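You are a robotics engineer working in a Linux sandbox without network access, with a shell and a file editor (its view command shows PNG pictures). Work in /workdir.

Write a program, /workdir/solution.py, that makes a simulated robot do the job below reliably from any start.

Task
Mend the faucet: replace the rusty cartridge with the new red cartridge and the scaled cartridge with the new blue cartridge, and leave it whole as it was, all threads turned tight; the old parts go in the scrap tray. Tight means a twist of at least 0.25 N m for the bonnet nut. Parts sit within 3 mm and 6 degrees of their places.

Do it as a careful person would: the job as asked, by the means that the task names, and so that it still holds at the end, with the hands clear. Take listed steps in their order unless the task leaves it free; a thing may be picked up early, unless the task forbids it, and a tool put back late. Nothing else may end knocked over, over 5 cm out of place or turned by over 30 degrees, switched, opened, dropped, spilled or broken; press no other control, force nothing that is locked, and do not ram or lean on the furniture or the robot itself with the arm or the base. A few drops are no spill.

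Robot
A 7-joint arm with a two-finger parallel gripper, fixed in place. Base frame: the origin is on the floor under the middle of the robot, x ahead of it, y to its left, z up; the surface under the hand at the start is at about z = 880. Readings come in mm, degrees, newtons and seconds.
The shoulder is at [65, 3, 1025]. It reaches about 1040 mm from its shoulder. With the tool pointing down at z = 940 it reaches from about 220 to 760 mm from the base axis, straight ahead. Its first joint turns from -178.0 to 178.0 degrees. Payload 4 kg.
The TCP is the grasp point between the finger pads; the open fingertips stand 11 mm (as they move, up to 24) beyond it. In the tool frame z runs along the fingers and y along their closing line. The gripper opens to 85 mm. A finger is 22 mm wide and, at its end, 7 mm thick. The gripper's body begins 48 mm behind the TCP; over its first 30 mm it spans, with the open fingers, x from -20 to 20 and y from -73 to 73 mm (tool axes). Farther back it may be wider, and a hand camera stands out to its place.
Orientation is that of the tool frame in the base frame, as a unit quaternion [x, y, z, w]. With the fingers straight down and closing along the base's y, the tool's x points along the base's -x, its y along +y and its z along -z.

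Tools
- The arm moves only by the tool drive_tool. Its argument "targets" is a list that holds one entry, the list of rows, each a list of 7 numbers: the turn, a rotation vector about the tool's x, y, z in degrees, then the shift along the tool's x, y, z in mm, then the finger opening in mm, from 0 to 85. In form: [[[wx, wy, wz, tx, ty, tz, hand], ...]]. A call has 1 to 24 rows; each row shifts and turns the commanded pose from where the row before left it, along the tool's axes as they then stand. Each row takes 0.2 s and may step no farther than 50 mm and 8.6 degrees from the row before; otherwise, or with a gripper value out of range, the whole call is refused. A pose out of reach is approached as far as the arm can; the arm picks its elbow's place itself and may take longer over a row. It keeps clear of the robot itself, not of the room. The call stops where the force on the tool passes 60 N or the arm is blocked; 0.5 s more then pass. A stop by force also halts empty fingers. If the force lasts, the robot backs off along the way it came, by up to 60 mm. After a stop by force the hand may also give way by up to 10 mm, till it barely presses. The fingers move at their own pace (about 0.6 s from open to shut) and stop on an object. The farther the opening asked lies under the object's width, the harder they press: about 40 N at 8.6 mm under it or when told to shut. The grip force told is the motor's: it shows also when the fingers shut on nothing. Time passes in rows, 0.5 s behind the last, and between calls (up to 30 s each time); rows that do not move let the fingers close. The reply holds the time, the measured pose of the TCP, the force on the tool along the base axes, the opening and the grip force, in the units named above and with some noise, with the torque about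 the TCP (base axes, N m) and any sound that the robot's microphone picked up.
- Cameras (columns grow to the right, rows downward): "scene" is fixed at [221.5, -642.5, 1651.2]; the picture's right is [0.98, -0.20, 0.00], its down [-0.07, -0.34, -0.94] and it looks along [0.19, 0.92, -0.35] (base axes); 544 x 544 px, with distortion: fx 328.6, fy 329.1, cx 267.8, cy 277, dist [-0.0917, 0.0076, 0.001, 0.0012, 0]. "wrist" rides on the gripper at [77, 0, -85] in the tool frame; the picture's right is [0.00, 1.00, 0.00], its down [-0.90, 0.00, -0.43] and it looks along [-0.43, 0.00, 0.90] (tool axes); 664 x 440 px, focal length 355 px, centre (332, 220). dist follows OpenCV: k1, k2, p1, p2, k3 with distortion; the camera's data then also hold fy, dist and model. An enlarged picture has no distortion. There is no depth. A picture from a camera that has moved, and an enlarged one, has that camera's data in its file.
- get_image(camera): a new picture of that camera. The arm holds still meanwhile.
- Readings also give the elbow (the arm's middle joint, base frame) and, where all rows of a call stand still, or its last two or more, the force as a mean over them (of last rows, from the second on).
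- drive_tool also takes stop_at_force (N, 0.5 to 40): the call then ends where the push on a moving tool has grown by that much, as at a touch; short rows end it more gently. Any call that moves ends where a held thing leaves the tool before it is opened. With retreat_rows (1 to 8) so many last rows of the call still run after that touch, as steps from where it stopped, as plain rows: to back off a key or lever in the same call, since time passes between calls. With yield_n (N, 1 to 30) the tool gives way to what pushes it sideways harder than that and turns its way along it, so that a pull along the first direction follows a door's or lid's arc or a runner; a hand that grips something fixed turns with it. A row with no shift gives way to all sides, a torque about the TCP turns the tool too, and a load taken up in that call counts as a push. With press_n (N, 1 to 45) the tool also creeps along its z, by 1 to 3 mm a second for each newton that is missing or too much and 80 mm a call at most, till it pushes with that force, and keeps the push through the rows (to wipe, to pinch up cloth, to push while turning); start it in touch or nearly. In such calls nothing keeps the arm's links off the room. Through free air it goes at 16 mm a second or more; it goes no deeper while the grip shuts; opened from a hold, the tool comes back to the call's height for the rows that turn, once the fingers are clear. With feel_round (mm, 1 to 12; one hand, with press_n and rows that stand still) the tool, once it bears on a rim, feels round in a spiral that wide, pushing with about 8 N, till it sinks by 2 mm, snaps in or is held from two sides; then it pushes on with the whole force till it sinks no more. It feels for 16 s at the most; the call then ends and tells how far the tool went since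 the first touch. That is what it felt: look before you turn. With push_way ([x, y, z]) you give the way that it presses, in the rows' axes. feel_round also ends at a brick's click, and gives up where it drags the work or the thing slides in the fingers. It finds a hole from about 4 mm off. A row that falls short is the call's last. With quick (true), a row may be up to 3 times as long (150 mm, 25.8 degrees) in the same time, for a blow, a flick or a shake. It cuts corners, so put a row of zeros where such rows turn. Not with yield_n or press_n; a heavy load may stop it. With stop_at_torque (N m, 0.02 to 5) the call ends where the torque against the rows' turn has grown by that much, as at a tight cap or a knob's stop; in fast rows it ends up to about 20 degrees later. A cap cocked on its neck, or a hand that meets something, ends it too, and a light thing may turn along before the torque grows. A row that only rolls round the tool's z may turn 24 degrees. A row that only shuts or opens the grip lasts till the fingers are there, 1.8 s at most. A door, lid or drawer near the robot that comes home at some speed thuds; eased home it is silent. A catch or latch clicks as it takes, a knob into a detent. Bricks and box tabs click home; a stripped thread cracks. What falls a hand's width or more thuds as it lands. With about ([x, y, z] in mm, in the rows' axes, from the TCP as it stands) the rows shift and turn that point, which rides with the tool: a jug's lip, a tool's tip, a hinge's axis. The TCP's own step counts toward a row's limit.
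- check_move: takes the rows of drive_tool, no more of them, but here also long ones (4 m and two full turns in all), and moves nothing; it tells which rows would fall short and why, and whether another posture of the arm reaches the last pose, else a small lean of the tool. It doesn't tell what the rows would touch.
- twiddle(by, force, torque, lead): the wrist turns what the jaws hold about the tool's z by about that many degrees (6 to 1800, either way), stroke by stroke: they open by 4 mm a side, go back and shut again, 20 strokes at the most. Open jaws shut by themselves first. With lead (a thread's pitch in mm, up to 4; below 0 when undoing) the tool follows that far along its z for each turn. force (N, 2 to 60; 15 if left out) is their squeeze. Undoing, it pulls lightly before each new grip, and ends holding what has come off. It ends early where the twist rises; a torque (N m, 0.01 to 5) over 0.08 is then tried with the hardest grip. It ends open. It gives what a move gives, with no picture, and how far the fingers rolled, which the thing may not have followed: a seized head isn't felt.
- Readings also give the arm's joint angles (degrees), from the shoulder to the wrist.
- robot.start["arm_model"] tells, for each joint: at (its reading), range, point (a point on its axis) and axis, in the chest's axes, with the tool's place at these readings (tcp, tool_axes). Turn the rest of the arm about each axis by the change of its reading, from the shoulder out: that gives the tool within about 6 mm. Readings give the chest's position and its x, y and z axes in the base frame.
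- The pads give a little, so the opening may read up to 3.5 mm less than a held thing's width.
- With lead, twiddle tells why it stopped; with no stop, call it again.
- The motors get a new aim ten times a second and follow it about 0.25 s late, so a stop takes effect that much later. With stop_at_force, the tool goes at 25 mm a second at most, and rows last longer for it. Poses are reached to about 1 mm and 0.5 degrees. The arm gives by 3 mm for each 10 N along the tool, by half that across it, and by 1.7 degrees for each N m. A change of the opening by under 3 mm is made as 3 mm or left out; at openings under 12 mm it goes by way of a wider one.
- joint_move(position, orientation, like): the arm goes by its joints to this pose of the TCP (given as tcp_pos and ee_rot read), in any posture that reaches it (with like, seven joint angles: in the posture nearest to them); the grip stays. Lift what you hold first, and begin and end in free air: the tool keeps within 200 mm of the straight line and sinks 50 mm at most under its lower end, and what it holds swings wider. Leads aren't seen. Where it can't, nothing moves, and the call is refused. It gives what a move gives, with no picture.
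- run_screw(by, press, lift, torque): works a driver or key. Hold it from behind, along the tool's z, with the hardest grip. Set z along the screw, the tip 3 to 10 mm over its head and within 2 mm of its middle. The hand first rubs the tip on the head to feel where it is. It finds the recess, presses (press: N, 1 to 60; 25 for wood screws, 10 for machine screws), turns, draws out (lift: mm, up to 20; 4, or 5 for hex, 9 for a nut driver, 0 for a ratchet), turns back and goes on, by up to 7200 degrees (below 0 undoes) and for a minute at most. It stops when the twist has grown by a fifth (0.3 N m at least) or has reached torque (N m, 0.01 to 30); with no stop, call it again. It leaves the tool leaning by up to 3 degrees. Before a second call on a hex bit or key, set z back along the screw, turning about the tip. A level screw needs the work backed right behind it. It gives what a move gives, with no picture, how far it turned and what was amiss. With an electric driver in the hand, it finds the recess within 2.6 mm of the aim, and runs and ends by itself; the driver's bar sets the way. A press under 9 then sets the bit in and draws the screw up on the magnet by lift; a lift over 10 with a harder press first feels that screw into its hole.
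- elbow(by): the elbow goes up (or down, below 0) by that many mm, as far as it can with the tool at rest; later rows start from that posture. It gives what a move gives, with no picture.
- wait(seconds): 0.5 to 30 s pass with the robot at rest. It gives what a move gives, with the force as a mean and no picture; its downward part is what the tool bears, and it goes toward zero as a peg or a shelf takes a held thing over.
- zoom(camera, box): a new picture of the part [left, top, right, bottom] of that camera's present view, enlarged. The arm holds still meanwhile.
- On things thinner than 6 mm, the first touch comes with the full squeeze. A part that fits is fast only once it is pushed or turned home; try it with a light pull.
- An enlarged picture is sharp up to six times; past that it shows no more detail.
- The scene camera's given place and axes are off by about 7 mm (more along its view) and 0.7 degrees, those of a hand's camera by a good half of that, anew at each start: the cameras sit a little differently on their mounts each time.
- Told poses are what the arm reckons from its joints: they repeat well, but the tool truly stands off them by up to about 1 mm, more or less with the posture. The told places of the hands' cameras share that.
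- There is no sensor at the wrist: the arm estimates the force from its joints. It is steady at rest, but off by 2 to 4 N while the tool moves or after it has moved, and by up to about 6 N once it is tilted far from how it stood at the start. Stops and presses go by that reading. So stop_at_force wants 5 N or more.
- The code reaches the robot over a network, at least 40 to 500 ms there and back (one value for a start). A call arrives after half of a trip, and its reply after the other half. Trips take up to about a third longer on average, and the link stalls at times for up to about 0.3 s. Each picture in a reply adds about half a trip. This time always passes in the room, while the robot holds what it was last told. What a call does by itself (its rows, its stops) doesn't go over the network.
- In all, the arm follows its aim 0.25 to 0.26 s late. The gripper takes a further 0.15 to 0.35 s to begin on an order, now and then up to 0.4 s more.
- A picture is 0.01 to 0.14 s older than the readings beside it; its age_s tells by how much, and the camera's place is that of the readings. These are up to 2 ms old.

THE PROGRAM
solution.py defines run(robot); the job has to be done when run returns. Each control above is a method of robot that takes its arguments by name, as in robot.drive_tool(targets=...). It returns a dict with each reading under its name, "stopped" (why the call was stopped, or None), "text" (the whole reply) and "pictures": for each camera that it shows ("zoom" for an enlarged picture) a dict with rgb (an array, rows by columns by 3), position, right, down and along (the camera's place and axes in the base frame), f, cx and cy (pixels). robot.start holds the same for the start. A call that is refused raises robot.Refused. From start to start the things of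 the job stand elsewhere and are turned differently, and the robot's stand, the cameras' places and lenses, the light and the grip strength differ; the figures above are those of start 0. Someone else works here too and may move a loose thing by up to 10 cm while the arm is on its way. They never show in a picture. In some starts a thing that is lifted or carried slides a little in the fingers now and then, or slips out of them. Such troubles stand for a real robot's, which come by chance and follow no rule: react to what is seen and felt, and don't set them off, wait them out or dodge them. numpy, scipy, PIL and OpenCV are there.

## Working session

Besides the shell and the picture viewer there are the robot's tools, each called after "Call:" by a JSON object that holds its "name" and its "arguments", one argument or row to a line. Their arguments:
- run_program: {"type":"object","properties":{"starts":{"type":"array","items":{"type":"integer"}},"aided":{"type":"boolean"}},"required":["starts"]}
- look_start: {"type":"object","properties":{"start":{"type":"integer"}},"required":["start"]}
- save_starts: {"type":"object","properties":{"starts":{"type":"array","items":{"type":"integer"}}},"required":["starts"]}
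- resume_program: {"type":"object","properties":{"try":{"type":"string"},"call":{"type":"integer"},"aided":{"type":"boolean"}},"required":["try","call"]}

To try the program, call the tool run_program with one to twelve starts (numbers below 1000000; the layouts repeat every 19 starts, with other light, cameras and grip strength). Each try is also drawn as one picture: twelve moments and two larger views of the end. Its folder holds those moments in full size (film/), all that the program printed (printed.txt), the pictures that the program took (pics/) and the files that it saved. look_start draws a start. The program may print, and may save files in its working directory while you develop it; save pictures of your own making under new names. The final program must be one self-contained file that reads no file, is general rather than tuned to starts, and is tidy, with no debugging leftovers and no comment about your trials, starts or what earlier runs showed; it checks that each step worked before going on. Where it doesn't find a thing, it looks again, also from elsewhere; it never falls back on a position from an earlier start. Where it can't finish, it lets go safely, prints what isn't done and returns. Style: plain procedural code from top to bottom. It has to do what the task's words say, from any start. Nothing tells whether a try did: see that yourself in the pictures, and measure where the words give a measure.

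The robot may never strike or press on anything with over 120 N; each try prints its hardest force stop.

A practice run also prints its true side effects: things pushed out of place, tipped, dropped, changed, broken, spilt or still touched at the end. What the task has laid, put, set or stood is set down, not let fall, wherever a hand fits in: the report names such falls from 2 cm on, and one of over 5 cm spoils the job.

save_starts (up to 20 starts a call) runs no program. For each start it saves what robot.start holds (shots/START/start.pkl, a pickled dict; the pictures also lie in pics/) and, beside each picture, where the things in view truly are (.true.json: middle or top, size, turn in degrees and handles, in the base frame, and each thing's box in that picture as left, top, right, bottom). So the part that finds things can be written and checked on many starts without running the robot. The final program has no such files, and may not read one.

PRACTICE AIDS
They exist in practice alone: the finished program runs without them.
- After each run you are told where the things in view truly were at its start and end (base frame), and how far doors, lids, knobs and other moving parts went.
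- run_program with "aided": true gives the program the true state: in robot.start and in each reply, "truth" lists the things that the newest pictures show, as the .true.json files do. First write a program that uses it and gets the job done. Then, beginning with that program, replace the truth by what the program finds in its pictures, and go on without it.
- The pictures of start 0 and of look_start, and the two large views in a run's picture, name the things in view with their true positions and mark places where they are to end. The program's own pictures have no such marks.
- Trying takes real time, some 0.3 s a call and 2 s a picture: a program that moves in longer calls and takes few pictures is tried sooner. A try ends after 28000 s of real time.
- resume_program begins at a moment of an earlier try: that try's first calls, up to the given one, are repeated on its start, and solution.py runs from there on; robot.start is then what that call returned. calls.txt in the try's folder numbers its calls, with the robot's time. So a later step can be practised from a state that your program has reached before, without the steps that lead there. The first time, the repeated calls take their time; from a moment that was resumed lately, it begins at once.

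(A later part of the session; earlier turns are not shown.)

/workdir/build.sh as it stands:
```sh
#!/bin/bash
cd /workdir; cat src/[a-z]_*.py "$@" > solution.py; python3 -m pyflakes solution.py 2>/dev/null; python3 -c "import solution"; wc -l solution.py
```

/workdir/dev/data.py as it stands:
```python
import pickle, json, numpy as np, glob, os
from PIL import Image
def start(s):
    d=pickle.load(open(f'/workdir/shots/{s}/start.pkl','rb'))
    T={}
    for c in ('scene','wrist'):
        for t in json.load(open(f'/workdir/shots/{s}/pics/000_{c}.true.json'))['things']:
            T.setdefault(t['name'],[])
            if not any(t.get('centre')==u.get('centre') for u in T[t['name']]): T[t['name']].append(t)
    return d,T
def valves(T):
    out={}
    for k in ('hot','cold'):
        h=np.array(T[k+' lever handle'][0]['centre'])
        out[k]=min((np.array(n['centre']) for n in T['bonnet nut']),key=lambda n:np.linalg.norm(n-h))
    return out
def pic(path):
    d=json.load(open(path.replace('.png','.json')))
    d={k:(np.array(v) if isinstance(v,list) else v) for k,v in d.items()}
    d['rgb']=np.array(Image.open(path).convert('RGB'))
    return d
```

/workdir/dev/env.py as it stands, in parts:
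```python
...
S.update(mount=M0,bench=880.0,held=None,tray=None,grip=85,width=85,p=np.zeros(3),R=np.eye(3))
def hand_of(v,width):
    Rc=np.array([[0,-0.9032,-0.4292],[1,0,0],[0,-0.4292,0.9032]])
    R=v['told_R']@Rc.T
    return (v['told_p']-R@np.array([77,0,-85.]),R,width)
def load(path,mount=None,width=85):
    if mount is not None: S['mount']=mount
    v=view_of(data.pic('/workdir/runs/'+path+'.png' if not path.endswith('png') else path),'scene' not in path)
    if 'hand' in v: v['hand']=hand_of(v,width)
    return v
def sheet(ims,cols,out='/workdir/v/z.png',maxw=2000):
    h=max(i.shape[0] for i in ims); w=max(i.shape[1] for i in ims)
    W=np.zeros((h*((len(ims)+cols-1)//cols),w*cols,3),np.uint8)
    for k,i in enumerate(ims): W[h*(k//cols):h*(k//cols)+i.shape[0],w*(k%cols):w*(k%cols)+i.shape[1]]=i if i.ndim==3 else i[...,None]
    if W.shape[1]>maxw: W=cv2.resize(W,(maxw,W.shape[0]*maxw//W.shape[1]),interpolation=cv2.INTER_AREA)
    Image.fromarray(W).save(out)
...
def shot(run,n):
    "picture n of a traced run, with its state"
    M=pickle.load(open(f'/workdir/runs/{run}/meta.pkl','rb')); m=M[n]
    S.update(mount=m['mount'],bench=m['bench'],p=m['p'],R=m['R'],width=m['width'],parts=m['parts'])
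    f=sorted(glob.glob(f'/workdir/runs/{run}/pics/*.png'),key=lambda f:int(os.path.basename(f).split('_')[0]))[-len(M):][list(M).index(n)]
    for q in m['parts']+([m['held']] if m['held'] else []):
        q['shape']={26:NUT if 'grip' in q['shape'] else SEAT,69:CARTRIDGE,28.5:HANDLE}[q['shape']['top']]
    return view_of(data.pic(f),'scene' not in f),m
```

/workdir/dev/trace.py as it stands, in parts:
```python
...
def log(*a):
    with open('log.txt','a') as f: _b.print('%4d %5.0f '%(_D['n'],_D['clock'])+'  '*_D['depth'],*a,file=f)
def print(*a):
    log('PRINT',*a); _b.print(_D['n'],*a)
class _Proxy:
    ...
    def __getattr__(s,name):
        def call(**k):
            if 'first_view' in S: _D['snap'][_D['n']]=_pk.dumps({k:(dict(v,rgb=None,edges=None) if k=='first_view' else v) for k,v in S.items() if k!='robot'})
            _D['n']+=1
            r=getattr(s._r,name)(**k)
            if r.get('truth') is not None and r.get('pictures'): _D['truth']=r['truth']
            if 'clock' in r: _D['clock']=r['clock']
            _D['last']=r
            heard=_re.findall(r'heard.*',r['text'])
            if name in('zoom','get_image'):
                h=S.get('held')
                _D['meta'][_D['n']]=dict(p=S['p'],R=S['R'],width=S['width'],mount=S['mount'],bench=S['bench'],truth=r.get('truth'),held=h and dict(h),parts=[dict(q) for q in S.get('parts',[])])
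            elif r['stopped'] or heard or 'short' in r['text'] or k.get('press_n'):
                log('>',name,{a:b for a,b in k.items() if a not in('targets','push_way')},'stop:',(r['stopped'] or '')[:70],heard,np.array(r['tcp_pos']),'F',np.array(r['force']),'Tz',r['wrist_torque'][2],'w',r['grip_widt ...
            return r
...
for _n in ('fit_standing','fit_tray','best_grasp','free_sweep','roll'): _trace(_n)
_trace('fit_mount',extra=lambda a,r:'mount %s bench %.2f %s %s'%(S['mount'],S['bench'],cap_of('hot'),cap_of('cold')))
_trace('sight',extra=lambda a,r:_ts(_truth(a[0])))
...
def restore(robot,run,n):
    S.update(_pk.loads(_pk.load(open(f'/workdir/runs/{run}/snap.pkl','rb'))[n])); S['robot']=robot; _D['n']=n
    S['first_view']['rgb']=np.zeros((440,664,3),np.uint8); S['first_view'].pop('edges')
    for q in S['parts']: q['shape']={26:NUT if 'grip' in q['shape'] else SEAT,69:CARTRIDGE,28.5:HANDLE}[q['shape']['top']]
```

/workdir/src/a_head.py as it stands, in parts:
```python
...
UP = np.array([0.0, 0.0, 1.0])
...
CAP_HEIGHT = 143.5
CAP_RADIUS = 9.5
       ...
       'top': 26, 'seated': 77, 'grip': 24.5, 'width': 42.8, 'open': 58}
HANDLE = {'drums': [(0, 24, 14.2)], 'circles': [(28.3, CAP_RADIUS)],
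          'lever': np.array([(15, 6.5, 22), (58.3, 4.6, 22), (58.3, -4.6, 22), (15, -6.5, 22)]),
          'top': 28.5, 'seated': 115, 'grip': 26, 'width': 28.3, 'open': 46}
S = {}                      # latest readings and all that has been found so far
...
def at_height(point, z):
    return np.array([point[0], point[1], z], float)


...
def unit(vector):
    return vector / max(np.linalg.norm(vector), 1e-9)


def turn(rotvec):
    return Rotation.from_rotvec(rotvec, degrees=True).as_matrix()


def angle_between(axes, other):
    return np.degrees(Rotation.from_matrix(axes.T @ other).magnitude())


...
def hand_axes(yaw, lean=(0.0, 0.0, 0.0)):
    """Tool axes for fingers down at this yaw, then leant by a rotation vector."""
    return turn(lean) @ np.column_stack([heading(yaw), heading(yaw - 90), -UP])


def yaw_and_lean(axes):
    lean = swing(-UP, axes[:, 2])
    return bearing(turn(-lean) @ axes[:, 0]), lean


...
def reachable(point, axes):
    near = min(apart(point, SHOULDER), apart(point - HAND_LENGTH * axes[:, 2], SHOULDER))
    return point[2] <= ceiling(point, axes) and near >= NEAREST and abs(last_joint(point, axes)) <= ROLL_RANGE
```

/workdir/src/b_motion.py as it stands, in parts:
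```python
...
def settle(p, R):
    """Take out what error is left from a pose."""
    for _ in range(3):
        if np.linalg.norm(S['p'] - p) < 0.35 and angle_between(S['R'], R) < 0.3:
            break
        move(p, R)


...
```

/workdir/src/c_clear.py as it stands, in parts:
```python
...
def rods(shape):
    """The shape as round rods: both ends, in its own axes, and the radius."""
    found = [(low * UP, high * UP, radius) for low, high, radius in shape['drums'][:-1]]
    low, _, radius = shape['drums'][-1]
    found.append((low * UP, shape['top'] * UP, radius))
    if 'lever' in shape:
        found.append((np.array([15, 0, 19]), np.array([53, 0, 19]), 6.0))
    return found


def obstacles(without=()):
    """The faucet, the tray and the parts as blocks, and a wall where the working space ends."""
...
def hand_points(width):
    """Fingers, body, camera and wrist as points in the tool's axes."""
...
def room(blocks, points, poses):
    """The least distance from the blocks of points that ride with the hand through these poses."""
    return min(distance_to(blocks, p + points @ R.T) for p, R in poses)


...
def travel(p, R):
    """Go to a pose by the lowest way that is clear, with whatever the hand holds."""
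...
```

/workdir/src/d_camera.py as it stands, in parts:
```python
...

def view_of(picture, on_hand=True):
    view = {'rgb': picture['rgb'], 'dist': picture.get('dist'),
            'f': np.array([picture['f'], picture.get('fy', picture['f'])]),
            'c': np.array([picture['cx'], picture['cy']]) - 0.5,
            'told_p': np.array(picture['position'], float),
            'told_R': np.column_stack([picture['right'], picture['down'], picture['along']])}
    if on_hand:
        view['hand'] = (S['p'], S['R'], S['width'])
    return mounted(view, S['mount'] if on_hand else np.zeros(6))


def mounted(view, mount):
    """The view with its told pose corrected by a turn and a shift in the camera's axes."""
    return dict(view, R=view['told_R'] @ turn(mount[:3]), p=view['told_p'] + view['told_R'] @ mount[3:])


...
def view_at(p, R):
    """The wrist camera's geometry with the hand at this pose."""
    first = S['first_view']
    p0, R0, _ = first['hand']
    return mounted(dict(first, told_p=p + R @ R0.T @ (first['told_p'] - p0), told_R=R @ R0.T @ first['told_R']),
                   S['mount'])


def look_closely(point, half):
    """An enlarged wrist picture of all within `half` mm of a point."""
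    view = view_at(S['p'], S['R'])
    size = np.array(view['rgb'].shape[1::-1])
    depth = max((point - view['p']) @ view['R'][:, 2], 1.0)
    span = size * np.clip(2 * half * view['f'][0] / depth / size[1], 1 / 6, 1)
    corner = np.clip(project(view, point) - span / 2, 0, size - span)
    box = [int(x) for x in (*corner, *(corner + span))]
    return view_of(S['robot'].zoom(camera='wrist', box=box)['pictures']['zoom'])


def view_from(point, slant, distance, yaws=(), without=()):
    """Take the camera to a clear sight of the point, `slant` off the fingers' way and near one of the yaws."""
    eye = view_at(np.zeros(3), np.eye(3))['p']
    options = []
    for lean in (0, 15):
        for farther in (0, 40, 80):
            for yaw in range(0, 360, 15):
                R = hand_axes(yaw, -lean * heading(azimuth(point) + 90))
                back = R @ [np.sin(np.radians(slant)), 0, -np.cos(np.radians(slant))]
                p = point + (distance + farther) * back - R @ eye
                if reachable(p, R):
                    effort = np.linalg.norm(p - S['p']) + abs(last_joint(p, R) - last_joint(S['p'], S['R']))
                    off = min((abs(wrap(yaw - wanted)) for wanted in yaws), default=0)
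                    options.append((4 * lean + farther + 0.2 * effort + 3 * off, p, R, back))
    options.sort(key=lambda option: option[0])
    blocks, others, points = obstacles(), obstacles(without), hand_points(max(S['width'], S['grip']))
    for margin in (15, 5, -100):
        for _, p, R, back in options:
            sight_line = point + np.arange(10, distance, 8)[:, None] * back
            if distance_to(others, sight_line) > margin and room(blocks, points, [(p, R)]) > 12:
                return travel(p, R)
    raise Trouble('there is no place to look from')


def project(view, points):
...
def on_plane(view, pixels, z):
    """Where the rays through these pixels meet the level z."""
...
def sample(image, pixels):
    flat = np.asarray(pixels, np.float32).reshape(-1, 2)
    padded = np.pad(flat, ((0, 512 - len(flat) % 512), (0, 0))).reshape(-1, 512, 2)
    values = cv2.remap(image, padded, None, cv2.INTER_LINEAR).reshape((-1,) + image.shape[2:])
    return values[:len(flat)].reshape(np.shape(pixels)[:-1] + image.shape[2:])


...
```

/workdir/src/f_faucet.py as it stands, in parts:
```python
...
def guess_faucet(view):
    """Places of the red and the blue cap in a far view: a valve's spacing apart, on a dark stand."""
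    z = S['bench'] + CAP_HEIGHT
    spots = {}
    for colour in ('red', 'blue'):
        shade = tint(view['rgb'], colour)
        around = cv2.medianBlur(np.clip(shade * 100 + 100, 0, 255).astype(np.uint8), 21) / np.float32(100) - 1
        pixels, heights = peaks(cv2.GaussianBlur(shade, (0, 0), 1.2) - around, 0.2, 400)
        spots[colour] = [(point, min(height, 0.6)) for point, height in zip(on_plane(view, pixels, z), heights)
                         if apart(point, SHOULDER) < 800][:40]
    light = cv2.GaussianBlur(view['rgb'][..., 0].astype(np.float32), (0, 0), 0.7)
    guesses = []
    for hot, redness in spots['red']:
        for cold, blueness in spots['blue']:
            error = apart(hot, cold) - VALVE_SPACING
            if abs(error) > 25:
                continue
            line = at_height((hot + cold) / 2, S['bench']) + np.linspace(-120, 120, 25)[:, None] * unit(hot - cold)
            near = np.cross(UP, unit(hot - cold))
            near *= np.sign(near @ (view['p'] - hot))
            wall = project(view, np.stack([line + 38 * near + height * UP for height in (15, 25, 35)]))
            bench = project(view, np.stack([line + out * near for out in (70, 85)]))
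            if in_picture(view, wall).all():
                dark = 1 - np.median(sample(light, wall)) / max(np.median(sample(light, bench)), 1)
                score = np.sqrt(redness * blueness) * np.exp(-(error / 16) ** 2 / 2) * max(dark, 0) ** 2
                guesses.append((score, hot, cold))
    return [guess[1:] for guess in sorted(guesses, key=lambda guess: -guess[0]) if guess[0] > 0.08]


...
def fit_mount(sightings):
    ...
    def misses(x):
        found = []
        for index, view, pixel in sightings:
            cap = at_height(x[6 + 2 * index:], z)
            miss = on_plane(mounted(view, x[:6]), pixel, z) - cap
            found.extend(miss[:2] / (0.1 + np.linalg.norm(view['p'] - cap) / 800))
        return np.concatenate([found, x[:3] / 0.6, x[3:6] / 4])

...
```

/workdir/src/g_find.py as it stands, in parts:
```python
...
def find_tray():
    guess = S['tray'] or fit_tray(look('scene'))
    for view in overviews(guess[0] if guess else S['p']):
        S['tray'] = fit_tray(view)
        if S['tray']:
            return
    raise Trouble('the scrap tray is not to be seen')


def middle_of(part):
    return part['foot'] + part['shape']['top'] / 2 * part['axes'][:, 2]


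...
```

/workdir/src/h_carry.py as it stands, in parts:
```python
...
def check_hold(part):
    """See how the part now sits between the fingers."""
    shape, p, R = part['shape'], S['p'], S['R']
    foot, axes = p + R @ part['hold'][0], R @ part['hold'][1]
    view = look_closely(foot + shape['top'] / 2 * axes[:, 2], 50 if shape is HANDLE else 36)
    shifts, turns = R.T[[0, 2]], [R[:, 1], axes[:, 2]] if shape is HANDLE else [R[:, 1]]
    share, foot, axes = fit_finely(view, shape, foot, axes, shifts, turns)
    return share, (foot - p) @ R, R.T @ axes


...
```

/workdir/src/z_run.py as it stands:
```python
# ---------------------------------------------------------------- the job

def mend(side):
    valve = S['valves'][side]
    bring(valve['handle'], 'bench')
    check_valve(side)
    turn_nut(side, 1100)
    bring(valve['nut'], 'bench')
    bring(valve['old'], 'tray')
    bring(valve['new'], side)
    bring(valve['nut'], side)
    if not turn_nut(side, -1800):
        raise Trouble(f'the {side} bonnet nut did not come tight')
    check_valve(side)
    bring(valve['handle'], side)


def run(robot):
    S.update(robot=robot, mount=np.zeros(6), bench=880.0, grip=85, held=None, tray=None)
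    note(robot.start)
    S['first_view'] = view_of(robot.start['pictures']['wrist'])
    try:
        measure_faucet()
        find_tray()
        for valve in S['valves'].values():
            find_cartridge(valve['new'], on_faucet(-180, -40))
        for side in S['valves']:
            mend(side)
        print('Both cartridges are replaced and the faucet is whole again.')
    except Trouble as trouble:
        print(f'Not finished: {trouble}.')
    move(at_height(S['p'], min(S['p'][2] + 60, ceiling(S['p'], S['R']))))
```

View /workdir/v/z.png

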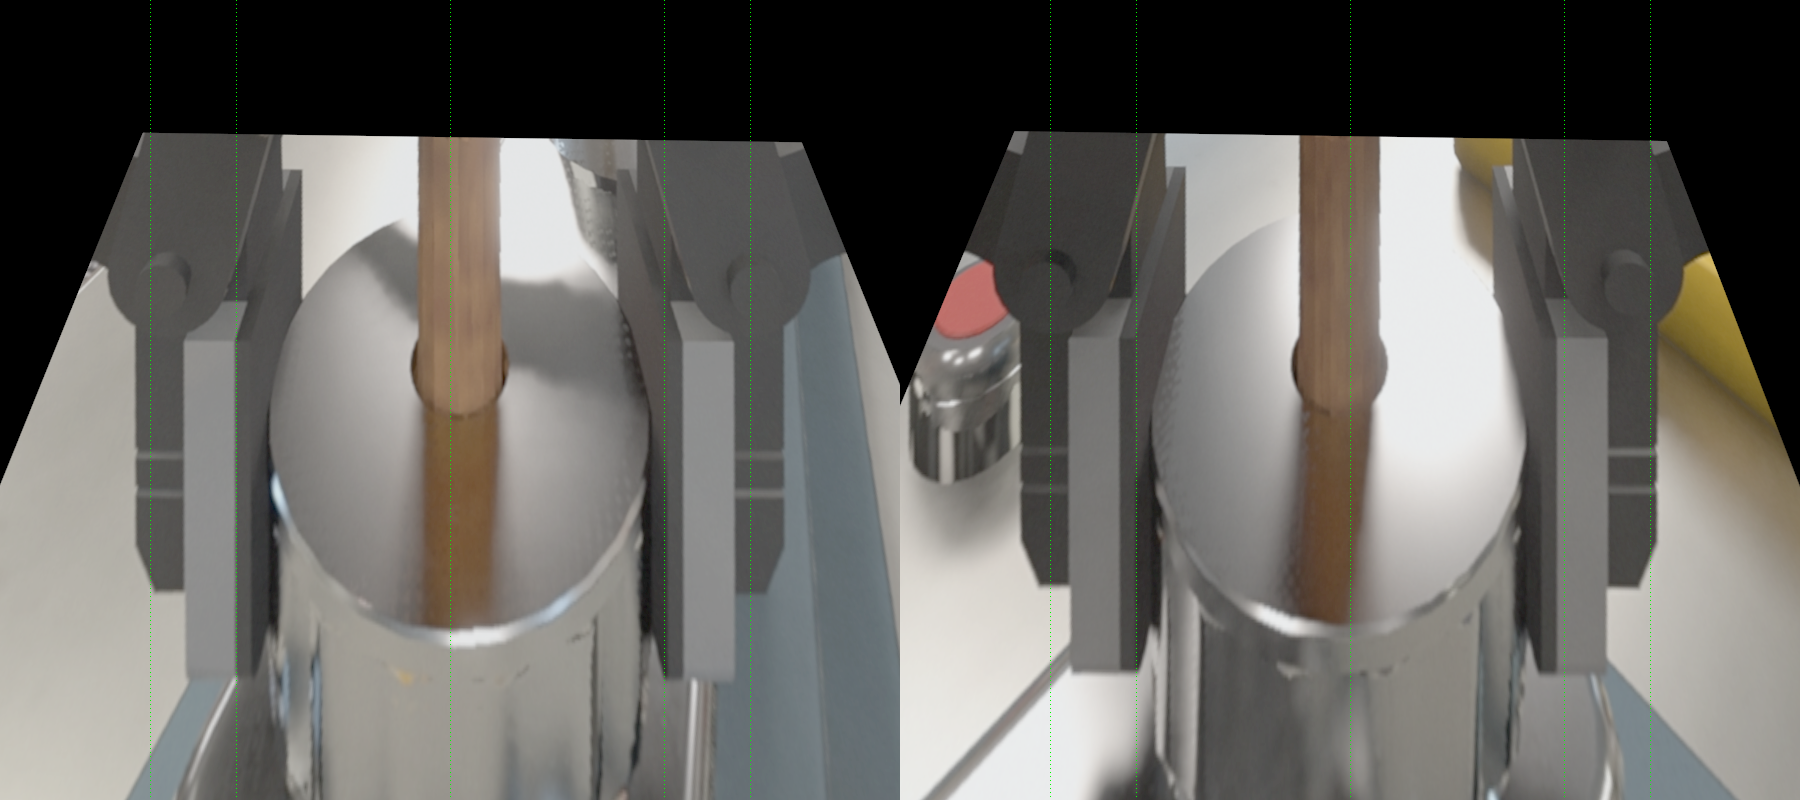

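```bash
cd /workdir; cat > dev/f8.py <<'E'
exec(open('/workdir/dev/env.py').read())
Rc=np.array([[0,-0.9032,-0.4292],[1,0,0],[0,-0.4292,0.9032]])
for run in ('020_start0','020_start2'):
    M=pickle.load(open(f'/workdir/runs/{run}/meta.pkl','rb'))
    for n in list(M)[2:40]:
        v,m=shot(run,n)
        if 'hand' not in v: continue
        p,R=m['p'],m['R']
        print(n,p.round(),'%4.0f'%yaw_and_lean(R)[0],v['told_p']-p-R@[77,0,-85],Rotation.from_matrix(v['told_R']@Rc.T@R.T).as_rotvec(degrees=True))
E
python3 dev/f8.py | cut -c1-100 | awk 'NR<38 || NR>62'
```

```text
5 [ 403.  158. 1200.]  -90 [-0.42 -0.22 -0.11] [ 0.05 -0.04  0.04]
7 [ 403.  158. 1200.]  -91 [-0.21 -0.4  -0.1 ] [ 0.09 -0.13  0.05]
9 [ 403.  158. 1200.]   -1 [-0.59 -0.7  -0.  ] [ 0.04 -0.01  0.01]
12 [ 403.  159. 1200.]   89 [-0.47 -0.71  0.21] [-0.06 -0.03  0.01]
14 [ 326.  174. 1129.]  154 [-0.11 -0.75  0.32] [-0.02  0.01  0.06]
16 [ 326.  174. 1129.]   33 [-0.66 -0.78  0.36] [-0.01  0.06 -0.04]
18 [ 326.  174. 1129.]  -87 [-0.18 -0.33  0.38] [0.07 0.02 0.18]
21 [ 327.  174. 1055.]  -87 [-0.41 -0.34  0.11] [0.02 0.01 0.09]
24 [ 325.  174. 1056.]   33 [-0.17 -0.73  0.24] [-0.08 -0.01  0.05]
26 [ 326.  176. 1055.]  154 [ 0.07 -0.92  0.15] [ 0.01 -0.07 -0.15]
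30 [ 528.  172. 1055.]  140 [-0.39 -0.62  0.4 ] [-0.1  -0.2   0.05]
33 [ 528.  172. 1055.]   21 [ 0.06 -0.92  0.8 ] [ 0.11  0.03 -0.08]
35 [ 530.  172. 1056.] -100 [-0.42 -0.66  0.02] [0.1  0.01 0.23]
46 [ 660.  106. 1077.] -120 [-0.63 -0.29  0.54] [-0.07 -0.17  0.12]
49 [ 238.   94. 1092.] -105 [-0.34 -0.72  0.09] [ 0.07 -0.12  0.06]
50 [ 238.   94. 1092.] -105 [-0.34 -0.72  0.09] [ 0.07 -0.12  0.06]
51 [ 238.   94. 1092.] -105 [-0.34 -0.82  0.09] [ 0.07 -0.12  0.05]
52 [ 238.   94. 1092.] -105 [-0.34 -0.82  0.09] [ 0.08 -0.12  0.05]
55 [ 470.  108. 1105.]   90 [-0.54 -0.82  0.21] [-0.13 -0.05  0.08]
57 [ 531.  147. 1065.]   90 [-0.78 -0.92  0.21] [-0.06 -0.11  0.03]
59 [ 531.  175. 1062.]   -1 [-1.25 -1.    0.09] [ 0.02 -0.03  0.17]
69 [ 531.  175. 1021.]   -1 [-0.53 -0.82 -0.05] [0.02 0.06 0.04]
74 [529.  54. 920.]  -45 [-0.57 -0.71  0.11] [0.04 0.05 0.01]
86 [520.  64. 987.]  -45 [-0.61 -0.6  -0.02] [ 0.11 -0.04  0.08]
90 [ 507.  186. 1026.]  -30 [-0.75 -0.67  0.5 ] [ 0.05 -0.06  0.05]
102 [530. 174. 982.] -130 [-0.19 -0.88  0.2 ] [-0.02 -0.11  0.15]
114 [532. 174. 981.]  -76 [-0.79 -0.4   0.21] [ 0.08 -0.06  0.17]
126 [530. 175. 982.]  -23 [-0.68 -0.59  0.1 ] [-0.06  0.06  0.1 ]
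138 [530. 174. 982.]   29 [-0.77 -0.9   0.28] [ 0.05 -0.05  0.05]
150 [531. 174. 982.]   83 [-0.55 -0.8   0.17] [-0.07 -0.09  0.06]
162 [531. 175. 982.]  135 [-0.42 -1.14  0.18] [-0.07 -0.1   0.06]
167 [ 388.  108. 1106.]   90 [-0.04 -0.84  0.17] [-0.14  0.01  0.22]
170 [ 335.  146. 1065.]  105 [-0.82 -0.75  0.05] [-0.07 -0.08  0.07]
172 [ 327.  174. 1062.] -179 [-0.42 -0.72  0.14] [-0.03 -0.17 -0.07]
182 [ 328.  175. 1021.] -179 [-0.58 -0.72  0.31] [ 0.02 -0.07  0.03]
187 [449.  44. 920.]  136 [-0.42 -0.87  0.39] [ 0.   -0.07  0.09]
199 [458.  35. 987.]  135 [-0.39 -1.23  0.83] [-0.21  0.03  0.13]
91 [ 546. -166. 1020.]  -30 [0.15 0.97 0.27] [ 0.04 -0.02  0.04]
104 [ 570. -181.  982.] -169 [ 0.52  0.6  -0.21] [ 0.02 -0.18 -0.  ]
116 [ 571. -180.  982.] -117 [ 0.43  0.75 -0.04] [-0.02 -0.14  0.06]
128 [ 570. -181.  981.]  -66 [ 0.29  0.77 -0.08] [ 0.1   0.07 -0.04]
138 [ 570. -181.  982.]  -14 [0.61 0.73 0.25] [-0.07  0.07  0.03]
150 [ 571. -181.  982.]   39 [0.27 0.43 0.3 ] [-0.07  0.02  0.02]
159 [ 570. -180.  982.]   90 [0.33 0.24 0.08] [-0.08 -0.01 -0.  ]
165 [ 422. -127. 1100.]   45 [0.37 0.5  0.04] [-0.09 -0.04  0.02]
167 [ 412.  -62. 1060.]   60 [0.63 0.61 0.09] [-0.03  0.01  0.1 ]
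169 [ 428.  -37. 1062.]  136 [0.71 0.62 0.34] [-0.   -0.09 -0.  ]
178 [ 426.  -38. 1022.]  136 [ 0.45  0.28 -0.04] [-0.02 -0.15  0.02]
183 [ 336. -130.  920.]  120 [0.45 1.06 0.29] [-0.11 -0.11  0.  ]
```

```bash
cd /workdir; cat > dev/f8.py <<'E'
exec(open('/workdir/dev/env.py').read())
Rc=np.array([[0,-0.9032,-0.4292],[1,0,0],[0,-0.4292,0.9032]])
for run in ('020_start0','020_start2','020_start18'):
    M=pickle.load(open(f'/workdir/runs/{run}/meta.pkl','rb')); A=[];B=[]
    G={int(l.split()[0])+1 for l in open(f'/workdir/runs/{run}/log.txt') if 'GRIP' in l}
    for n in list(M)[2:]:
        v,m=shot(run,n)
        if 'hand' not in v: continue
        p,R=m['p'],v['told_R']@Rc.T
        (B if n in G else A).append(v['told_p']-p-R@[77,0,-85])
    print(np.mean(A,0),np.std(A,0),np.mean(B,0),np.std(B,0))
print(v['told_R'].tolist(),v['told_p'].tolist())
E
python3 dev/f8.py
```

```text
[-0.38 -0.71  0.3 ] [0.3  0.28 0.23] [-0.38 -0.83  0.21] [0.26 0.25 0.15]
[0.47 0.57 0.13] [0.23 0.33 0.23] [0.41 0.5  0.2 ] [0.25 0.25 0.13]
[-0.93 -0.7   0.06] [0.25 0.26 0.44] [-0.77 -0.8   0.21] [0.23 0.21 0.16]
[[-0.2767, 0.8665, 0.4156], [0.9609, 0.2524, 0.1135], [-0.0066, 0.4308, -0.9024]] [302.3, 303.2, 1067.6]
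```

```bash
cd /workdir; cat > dev/x4.py <<'E'
def _run(robot):
    restore(robot,'020_start0',52)
    h=S['valves']['cold']['handle']; m=middle_of(h)
    for yaw,lean in ((-90,45),(-90,25),(-45,45)):
        R=hand_axes(yaw)@turn([0,-lean,0]); back=R@[np.sin(np.radians(40)),0,-np.cos(np.radians(40))]
        p=m+200*back-R@np.array([77,0,-85.])
        log('side',yaw,p,reachable(p,R),room(obstacles(),hand_points(85),[(p,R)]),(p+hand_points(85)@R.T)[:,2].min())
        travel(p,R); look_closely(m,25); look_closely(m+[-25,0,-10],45)
E
./build.sh dev/trace.py dev/x4.py
```

```text
1317 solution.py
```

Call:
{"name": "resume_program", "arguments": {
  "try": "020_start0",
  "call": 52,
  "aided": true
}}

```text
start 0: the program ran to its end; ended at 88 s after 9 calls; force stops 0; side effects: none; picture: runs/021_start0/film.png
truly, at the start (base frame, mm): red cartridge middle [368.0, 52.0, 915.0], turned 35.0 degrees; blue cartridge middle [291.0, 80.0, 915.0], turned 96.0 degrees; bonnet nut middle [532.0, 175.0, 970.0], turned -180.0 degrees; hot lever handle middle [553.0, 175.0, 1009.0], turned -180.0 degrees; bonnet nut middle [328.0, 175.0, 970.0], turned -180.0 degrees; cold lever handle middle [307.0, 175.0, 1009.0], turned -180.0 degrees; faucet scrap top [717.0, 168.0, 884.0], turned -172.0 degrees; faucet stand middle [430.0, 190.0, 985.0], turned -180.0 degrees; copper pipe piece middle [377.0, -100.0, 887.0], turned 94.0 degrees; copper pipe piece middle [308.0, -120.0, 887.0], turned 83.0 degrees; tool battery middle [545.0, -125.0, 910.0], turned -17.0 degrees
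truly, at the end (base frame, mm): red cartridge middle [368.0, 52.0, 915.0], turned 35.0 degrees; blue cartridge middle [291.0, 80.0, 915.0], turned 96.0 degrees; bonnet nut middle [328.0, 175.0, 970.0], turned -180.0 degrees; cold lever handle middle [307.0, 175.0, 1009.0], turned -180.0 degrees; scaled cartridge middle [328.0, 175.0, 979.0], turned -180.0 degrees; faucet scrap top [717.0, 168.0, 884.0], turned -172.0 degrees; faucet stand middle [430.0, 190.0, 985.0], turned -180.0 degrees; copper pipe piece middle [377.0, -100.0, 887.0], turned 94.0 degrees; copper pipe piece middle [308.0, -120.0, 887.0], turned 83.0 degrees; tool battery middle [545.0, -125.0, 910.0], turned -17.0 degrees; scrap tray middle [717.0, 168.0, 895.0], turned -172.0 degrees; tool battery middle [670.0, -150.0, 910.0], turned 9.0 degrees; copper coupling middle [746.0, -25.0, 896.0], turned 25.0 degrees
```

```bash
cd /workdir; cut -c1-200 runs/021_start0/log.txt; cat > dev/f9.py <<'E'
exec(open('/workdir/dev/env.py').read())
M=pickle.load(open('/workdir/runs/021_start0/meta.pkl','rb')); ims=[]
for n in list(M)[:4]:
    v,m=shot('021_start0',n); h=[q for q in m['parts'] if q['name']=='cold handle'][0]; foot=h['foot']
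    s=unit(np.cross(UP,v['p']-foot)); k=list(M).index(n)
    pitch=0.06 if k%2==0 else 0.12; half=25 if k%2==0 else 50; off=0 if k%2==0 else -25
    a=np.arange(-half,half,pitch)+off; hh=np.arange(36,-8 if k%2==0 else -45,-pitch)
    G=foot+a[None,:,None]*s+hh[:,None,None]*UP
    im=(255*(sample(v['rgb'],project(v,G))/255.)**0.7).astype(np.uint8)
    for x in range(-half+5+off,half+off,5): im[::8,int((x+half-off)/pitch)]=(0,255,0)
    for z in range(-5,36,5): r=int((36-z)/pitch); im[r,::8]=(0,255,0); cv2.putText(im,str(z),(2,r-2),0,0.45,(0,255,255))
    print(np.degrees(np.arcsin(unit(v['p']-middle_of(h))[2])))
    ims.append(im)
sheet(ims,2)
E
python3 dev/f9.py
```

```text
  52     0  side -90 [ 327.38   89.14 1021.32] True 56.86219024658203 1005.7679451139351
  53    82  travel [ 327.38   89.14 1021.32] ax-90.0/45.0 -> None err 0.9 j [ 88. -33.  88. 124. -14.  58. -82.] drift 26 
  55    82  side -90 [ 327.38   98.28 1049.58] True 59.88981628417969 1034.9609100675075
  56    84  travel [ 327.38   98.28 1049.58] ax-90.0/25.0 -> None err 0.7 j [ 74. -16.  67. 116. -11.  67. -94.] drift 17 
  58    84  side -45 [ 387.27  113.95 1021.32] True 7.6411285400390625 1005.7679451139351
  59    87  travel [ 387.27  113.95 1021.32] ax-45.0/45.0 -> None err 0.7 j [135. -48. 108.  91.   3.  89. -71.] drift -7 
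  61    87  END cpu 1
4.9201472203192544
4.976953688051736
24.993214609059443
24.941329510329375
```

View /workdir/v/z.png

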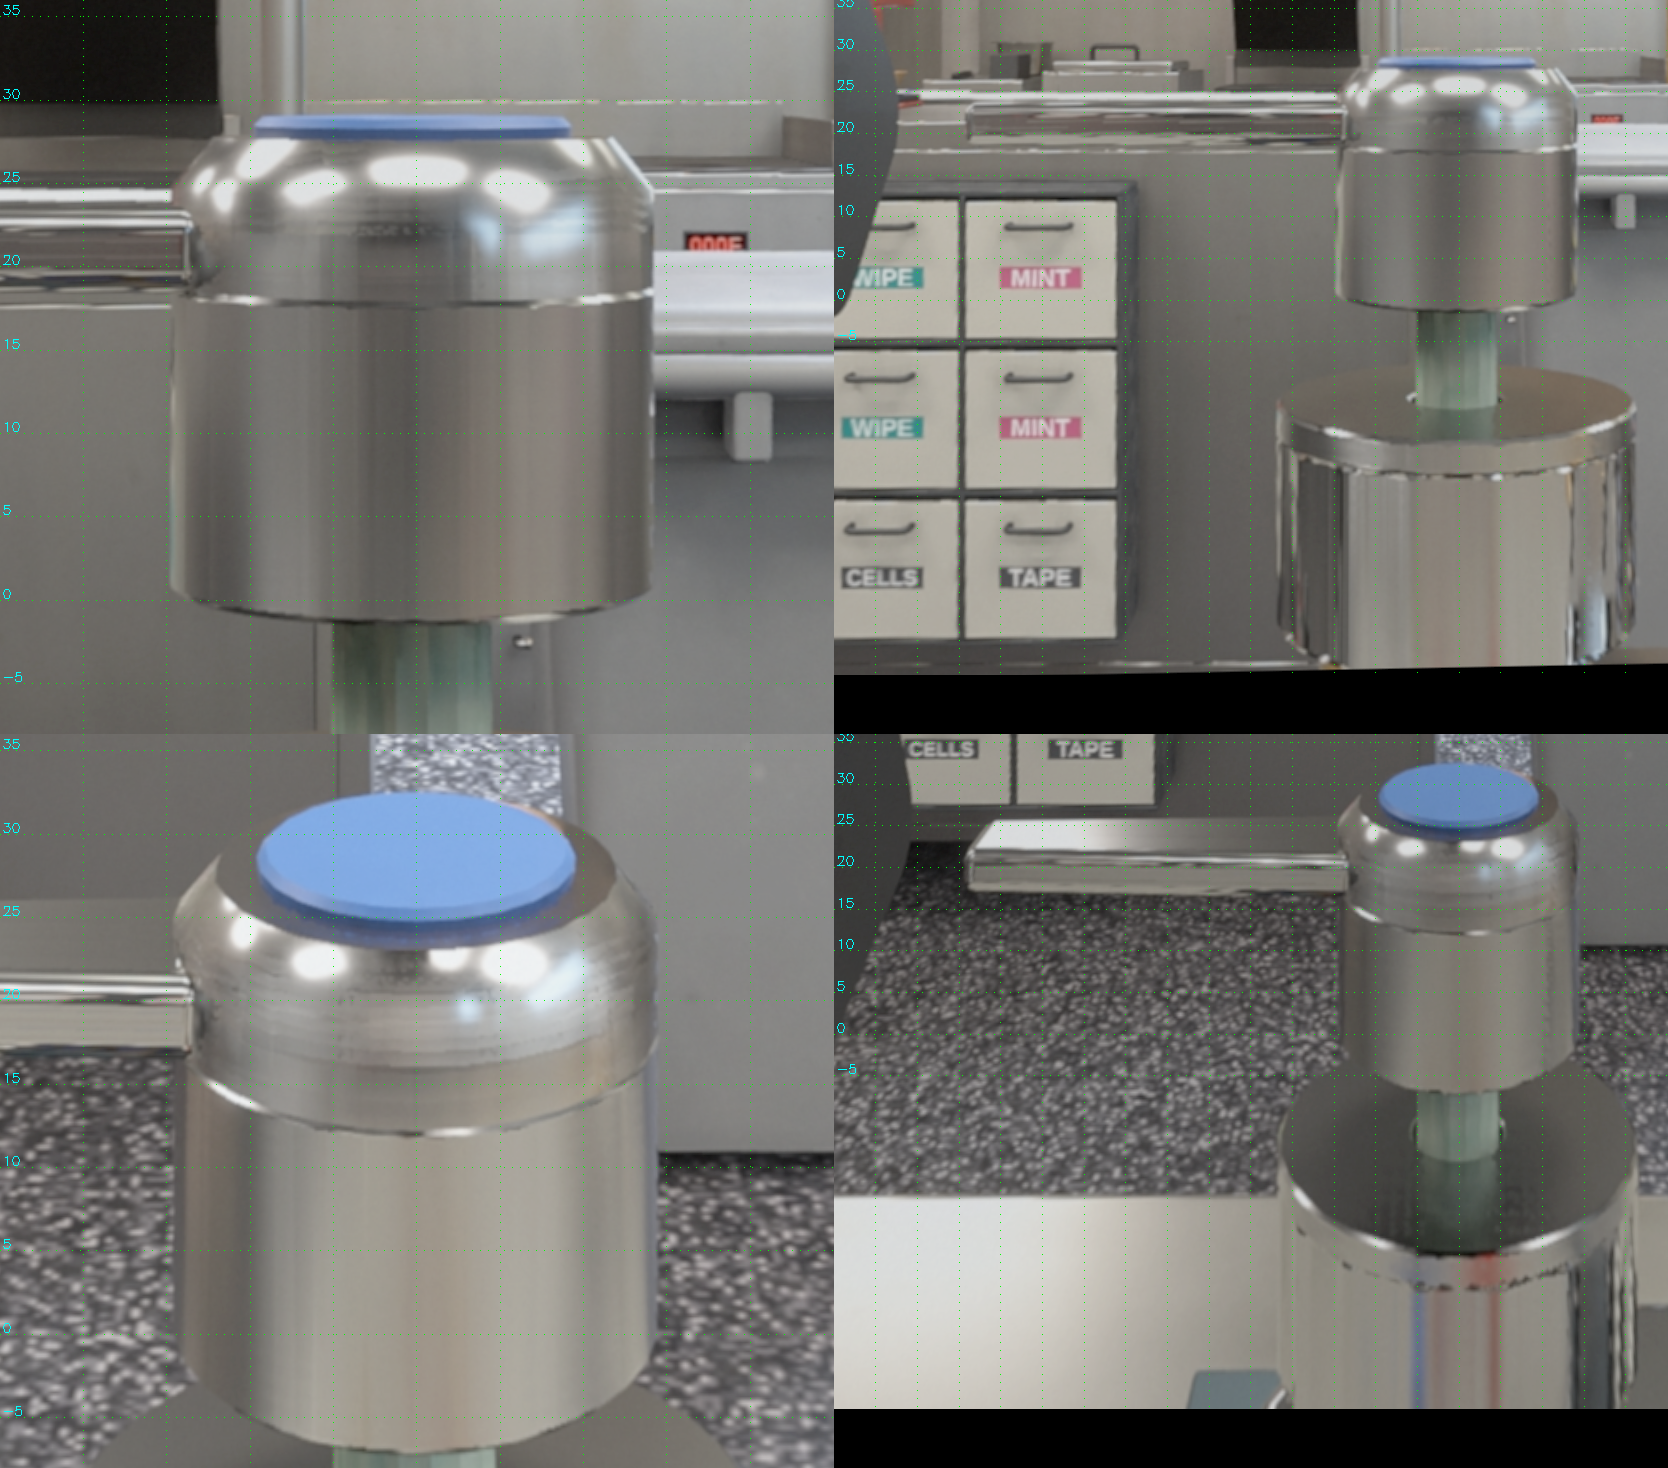

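```bash
cd /workdir; python3 - <<'E'
def sub(f,a,b,c=1):
    s=open(f).read(); assert a in s,(f,a); open(f,'w').write(s.replace(a,b))
sub('src/a_head.py',"""HANDLE = {'drums': [(0, 24, 14.2)], 'circles': [(28.3, CAP_RADIUS)],
          'lever': np.array([(15, 6.5, 22), (58.3, 4.6, 22), (58.3, -4.6, 22), (15, -6.5, 22)]),""",
"""HANDLE = {'drums': [(0.6, 24, 14.45)], 'circles': [(27.4, 12), (28.1, CAP_RADIUS)],
          'lever': np.array([(15, 6.2, 23), (58.5, 4.6, 23), (58.5, -4.6, 23), (15, -6.2, 23)]),""")
sub('src/c_clear.py',"np.array([15, 0, 19]), np.array([53, 0, 19]), 6.0","np.array([15, 0, 21]), np.array([55, 0, 21]), 5.5")
s=open('src/d_camera.py').read()
a=s.index("def view_of"); b=s.index("def look_closely")
s=s[:a]+'''def view_of(picture):
    """A picture with its lens and its told pose."""
    p, R = np.array(picture['position'], float), np.column_stack([picture['right'], picture['down'], picture['along']])
    return {'rgb': picture['rgb'], 'dist': picture.get('dist'), 'p': p, 'R': R, 'told': (p, R),
            'f': np.array([picture['f'], picture.get('fy', picture['f'])]),
            'c': np.array([picture['cx'], picture['cy']]) - 0.5}


def on_hand(view, p, R, mount):
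    """A wrist view with the hand at this pose; the mount is a turn and a shift of the camera in its own axes."""
    axes = R @ S['eye_axes']
    return dict(view, hand=(p, R, S['width']), R=axes @ turn(mount[:3]), p=p + R @ S['eye'] + axes @ mount[3:])


def hand_in(view):
    """The hand's pose as a wrist picture tells it, which is finer than the arm's own reading."""
    R = view['told'][1] @ S['eye_axes'].T
    return view['told'][0] - S['eye_offset'] - R @ S['eye'], Rotation.from_matrix(R).as_matrix()


def wrist_view(picture):
    view = dict(view_of(picture), reading=(S['p'], S['R']))
    S['p'], S['R'] = hand_in(view)
    return on_hand(view, S['p'], S['R'], S['mount'])


def look():
    return wrist_view(S['robot'].get_image(camera='wrist')['pictures']['wrist'])


def look_from_afar():
    return view_of(S['robot'].get_image(camera='scene')['pictures']['scene'])


'''+s[b:]
s=s.replace("view = view_at(S['p'], S['R'])","view = on_hand(S['lens'], S['p'], S['R'], S['mount'])")
s=s.replace("return view_of(S['robot'].zoom(","return wrist_view(S['robot'].zoom(")
s=s.replace("    eye = view_at(np.zeros(3), np.eye(3))['p']\n","").replace("R @ eye\n","R @ S['eye']\n")
open('src/d_camera.py','w').write(s)
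sub('src/f_faucet.py',"look('scene')","look_from_afar()")
sub('src/g_find.py',"look('scene')","look_from_afar()")
sub('src/f_faucet.py','''    z = S['bench'] + CAP_HEIGHT

    def misses(x):''','''    z = S['bench'] + CAP_HEIGHT
    views = [view for _, view, _ in sightings]
    told = np.linalg.lstsq(np.vstack([np.hstack([view['reading'][1], np.eye(3, 2)]) for view in views]),
                           np.hstack([view['told'][0] - view['reading'][0] for view in views]))[0]
    S['eye'], S['eye_offset'] = told[:3], at_height(told[3:], 0)

    def misses(x):''')
sub('src/f_faucet.py',"on_plane(mounted(view, x[:6]), pixel, z)","on_plane(on_hand(view, *hand_in(view), x[:6]), pixel, z)")
sub('src/z_run.py',"""    S['first_view'] = view_of(robot.start['pictures']['wrist'])
""","""    lens = view_of(robot.start['pictures']['wrist'])
    S.update(lens=lens, eye=(lens['p'] - S['p']) @ S['R'], eye_axes=S['R'].T @ lens['R'], eye_offset=np.zeros(3))
""")
sub('src/h_carry.py',"50 if shape is HANDLE else 36","68 if shape is HANDLE else 36")
sub('src/h_carry.py',"""    shape, p, R = part['shape'], S['p'], S['R']
    foot, axes = p + R @ part['hold'][0], R @ part['hold'][1]
    view = look_closely(foot + shape['top'] / 2 * axes[:, 2], 68 if shape is HANDLE else 36)
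""","""    shape, (offset, axes) = part['shape'], part['hold']
    view = look_closely(S['p'] + S['R'] @ (offset + shape['top'] / 2 * axes[:, 2]), 68 if shape is HANDLE else 36)
    p, R = S['p'], S['R']
    foot, axes = p + R @ offset, R @ axes
""")
sub('src/b_motion.py',"< 0.35 and angle_between(S['R'], R) < 0.3","< 0.6 and angle_between(S['R'], R) < 0.4")
s=open('dev/trace.py').read()
s=s.replace("'first_view'","'lens'").replace(".pop('edges')",".pop('edges',0)")
s=s.replace("dict(p=S['p'],R=S['R'],","dict(eye=S['eye'],eye_axes=S['eye_axes'],eye_offset=S['eye_offset'],p=S['p'],R=S['R'],")
s=s.replace("'mount %s bench","'eye %s off %s mount %s bench").replace("%(S['mount'],S['bench']","%(S['eye'],S['eye_offset'],S['mount'],S['bench']")
open('dev/trace.py','w').write(s)
s=open('dev/env.py').read()
a=s.index("def hand_of"); b=s.index("def sheet")
s=s[:a]+s[b:]
s=s.replace("S.update(mount=m['mount'],","S.update(eye=m['eye'],eye_axes=m['eye_axes'],eye_offset=m['eye_offset'],mount=m['mount'],")
s=s.replace("return view_of(data.pic(f),'scene' not in f),m","v=view_of(data.pic(f)) if 'scene' in f else wrist_view(data.pic(f)); m['p'],m['R']=S['p'],S['R']\n    return v,m")
open('dev/env.py','w').write(s)
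E
./build.sh dev/trace.py
```

```text
1320 solution.py
```

Call:
{"name": "run_program", "arguments": {
  "starts": [0,2],
  "aided": true
}}

```text
start 0: the program ran to its end; ended at 829 s after 550 calls; force stops 0; side effects: none; picture: runs/022_start0/film.png
truly, at the start (base frame, mm): red cartridge middle [368.0, 52.0, 915.0], turned 35.0 degrees; blue cartridge middle [291.0, 80.0, 915.0], turned 96.0 degrees; bonnet nut middle [532.0, 175.0, 970.0], turned -180.0 degrees; hot lever handle middle [553.0, 175.0, 1009.0], turned -180.0 degrees; bonnet nut middle [328.0, 175.0, 970.0], turned -180.0 degrees; cold lever handle middle [307.0, 175.0, 1009.0], turned -180.0 degrees; faucet scrap top [717.0, 168.0, 884.0], turned -172.0 degrees; faucet stand middle [430.0, 190.0, 985.0], turned -180.0 degrees; copper pipe piece middle [377.0, -100.0, 887.0], turned 94.0 degrees; copper pipe piece middle [308.0, -120.0, 887.0], turned 83.0 degrees; tool battery middle [545.0, -125.0, 910.0], turned -17.0 degrees
truly, at the end (base frame, mm): blue cartridge middle [290.0, 81.0, 915.0], turned 91.0 degrees; bonnet nut middle [532.0, 175.0, 970.0], turned 174.0 degrees; hot lever handle middle [553.0, 175.0, 1010.0], turned -179.0 degrees; bonnet nut middle [461.0, 55.0, 893.0], turned 165.0 degrees; cold lever handle middle [381.0, 47.0, 894.0], turned -60.0 degrees; rusty cartridge middle [706.0, 125.0, 919.0], turned -140.0 degrees; scaled cartridge middle [699.0, 197.0, 919.0], turned 160.0 degrees; faucet scrap top [717.0, 168.0, 884.0], turned -172.0 degrees; faucet stand middle [430.0, 190.0, 985.0], turned -180.0 degrees; copper pipe piece middle [377.0, -100.0, 887.0], turned 94.0 degrees; copper pipe piece middle [308.0, -120.0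, 887.0], turned 83.0 degrees; tool battery middle [545.0, -125.0, 910.0], turned -17.0 degrees
truly, parts that move: drain drawer slides from 0 (shut) to 344 (open) mm: 0 at the start, 0 to 0 on the way, 0 at the end
549 Trying again: the blue cartridge slipped out of the fingers.
549 Trying again: the blue cartridge is lost.
549 Trying again: the blue cartridge is lost.
549 Trying again: the blue cartridge is lost.
549 Trying again: the blue cartridge is lost.
549 Not finished: the blue cartridge could not be brought to the cold.

start 2: the program ran to its end; ended at 1062 s after 745 calls; force stops 0; side effects: none; picture: runs/022_start2/film.png
truly, at the start (base frame, mm): red cartridge middle [385.0, 50.0, 915.0], turned -107.0 degrees; blue cartridge middle [270.0, -53.0, 915.0], turned -120.0 degrees; bonnet nut middle [570.0, -181.0, 970.0], turned 135.0 degrees; hot lever handle middle [586.0, -197.0, 1009.0], turned 135.0 degrees; bonnet nut middle [427.0, -38.0, 970.0], turned 135.0 degrees; cold lever handle middle [411.0, -22.0, 1009.0], turned 135.0 degrees; faucet scrap top [665.0, -318.0, 884.0], turned 149.0 degrees; faucet stand middle [509.0, -99.0, 985.0], turned 135.0 degrees; copper pipe piece middle [266.0, -267.0, 887.0], turned 49.0 degrees; copper pipe piece middle [203.0, -232.0, 887.0], turned 38.0 degrees
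truly, at the end (base frame, mm): bonnet nut middle [570.0, -181.0, 970.0], turned 144.0 degrees; hot lever handle middle [585.0, -197.0, 1009.0], turned 133.0 degrees; bonnet nut middle [426.0, -38.0, 970.0], turned 138.0 degrees; cold lever handle middle [411.0, -23.0, 1009.0], turned 134.0 degrees; rusty cartridge middle [632.0, -343.0, 919.0], turned 115.0 degrees; scaled cartridge middle [670.0, -274.0, 919.0], turned 160.0 degrees; faucet scrap top [665.0, -318.0, 884.0], turned 149.0 degrees; faucet stand middle [509.0, -99.0, 985.0], turned 135.0 degrees; copper pipe piece middle [266.0, -267.0, 887.0], turned 49.0 degrees; copper pipe piece middle [203.0, -232.0, 887.0], turned 38.0 degrees; tool battery middle [368.0, -403.0, 910.0], turned -62.0 degrees; scrap tray middle [665.0, -318.0, 895.0], turned 149.0 degrees
truly, parts that move: drain drawer slides from 0 (shut) to 344 (open) mm: 0 at the start, 0 to 0 on the way, 0 at the end
502 Trying again: the scrap tray is not to be seen.
522 Trying again: the scrap tray is not to be seen.
542 Trying again: the scrap tray is not to be seen.
744 Both cartridges are replaced and the faucet is whole again.
```

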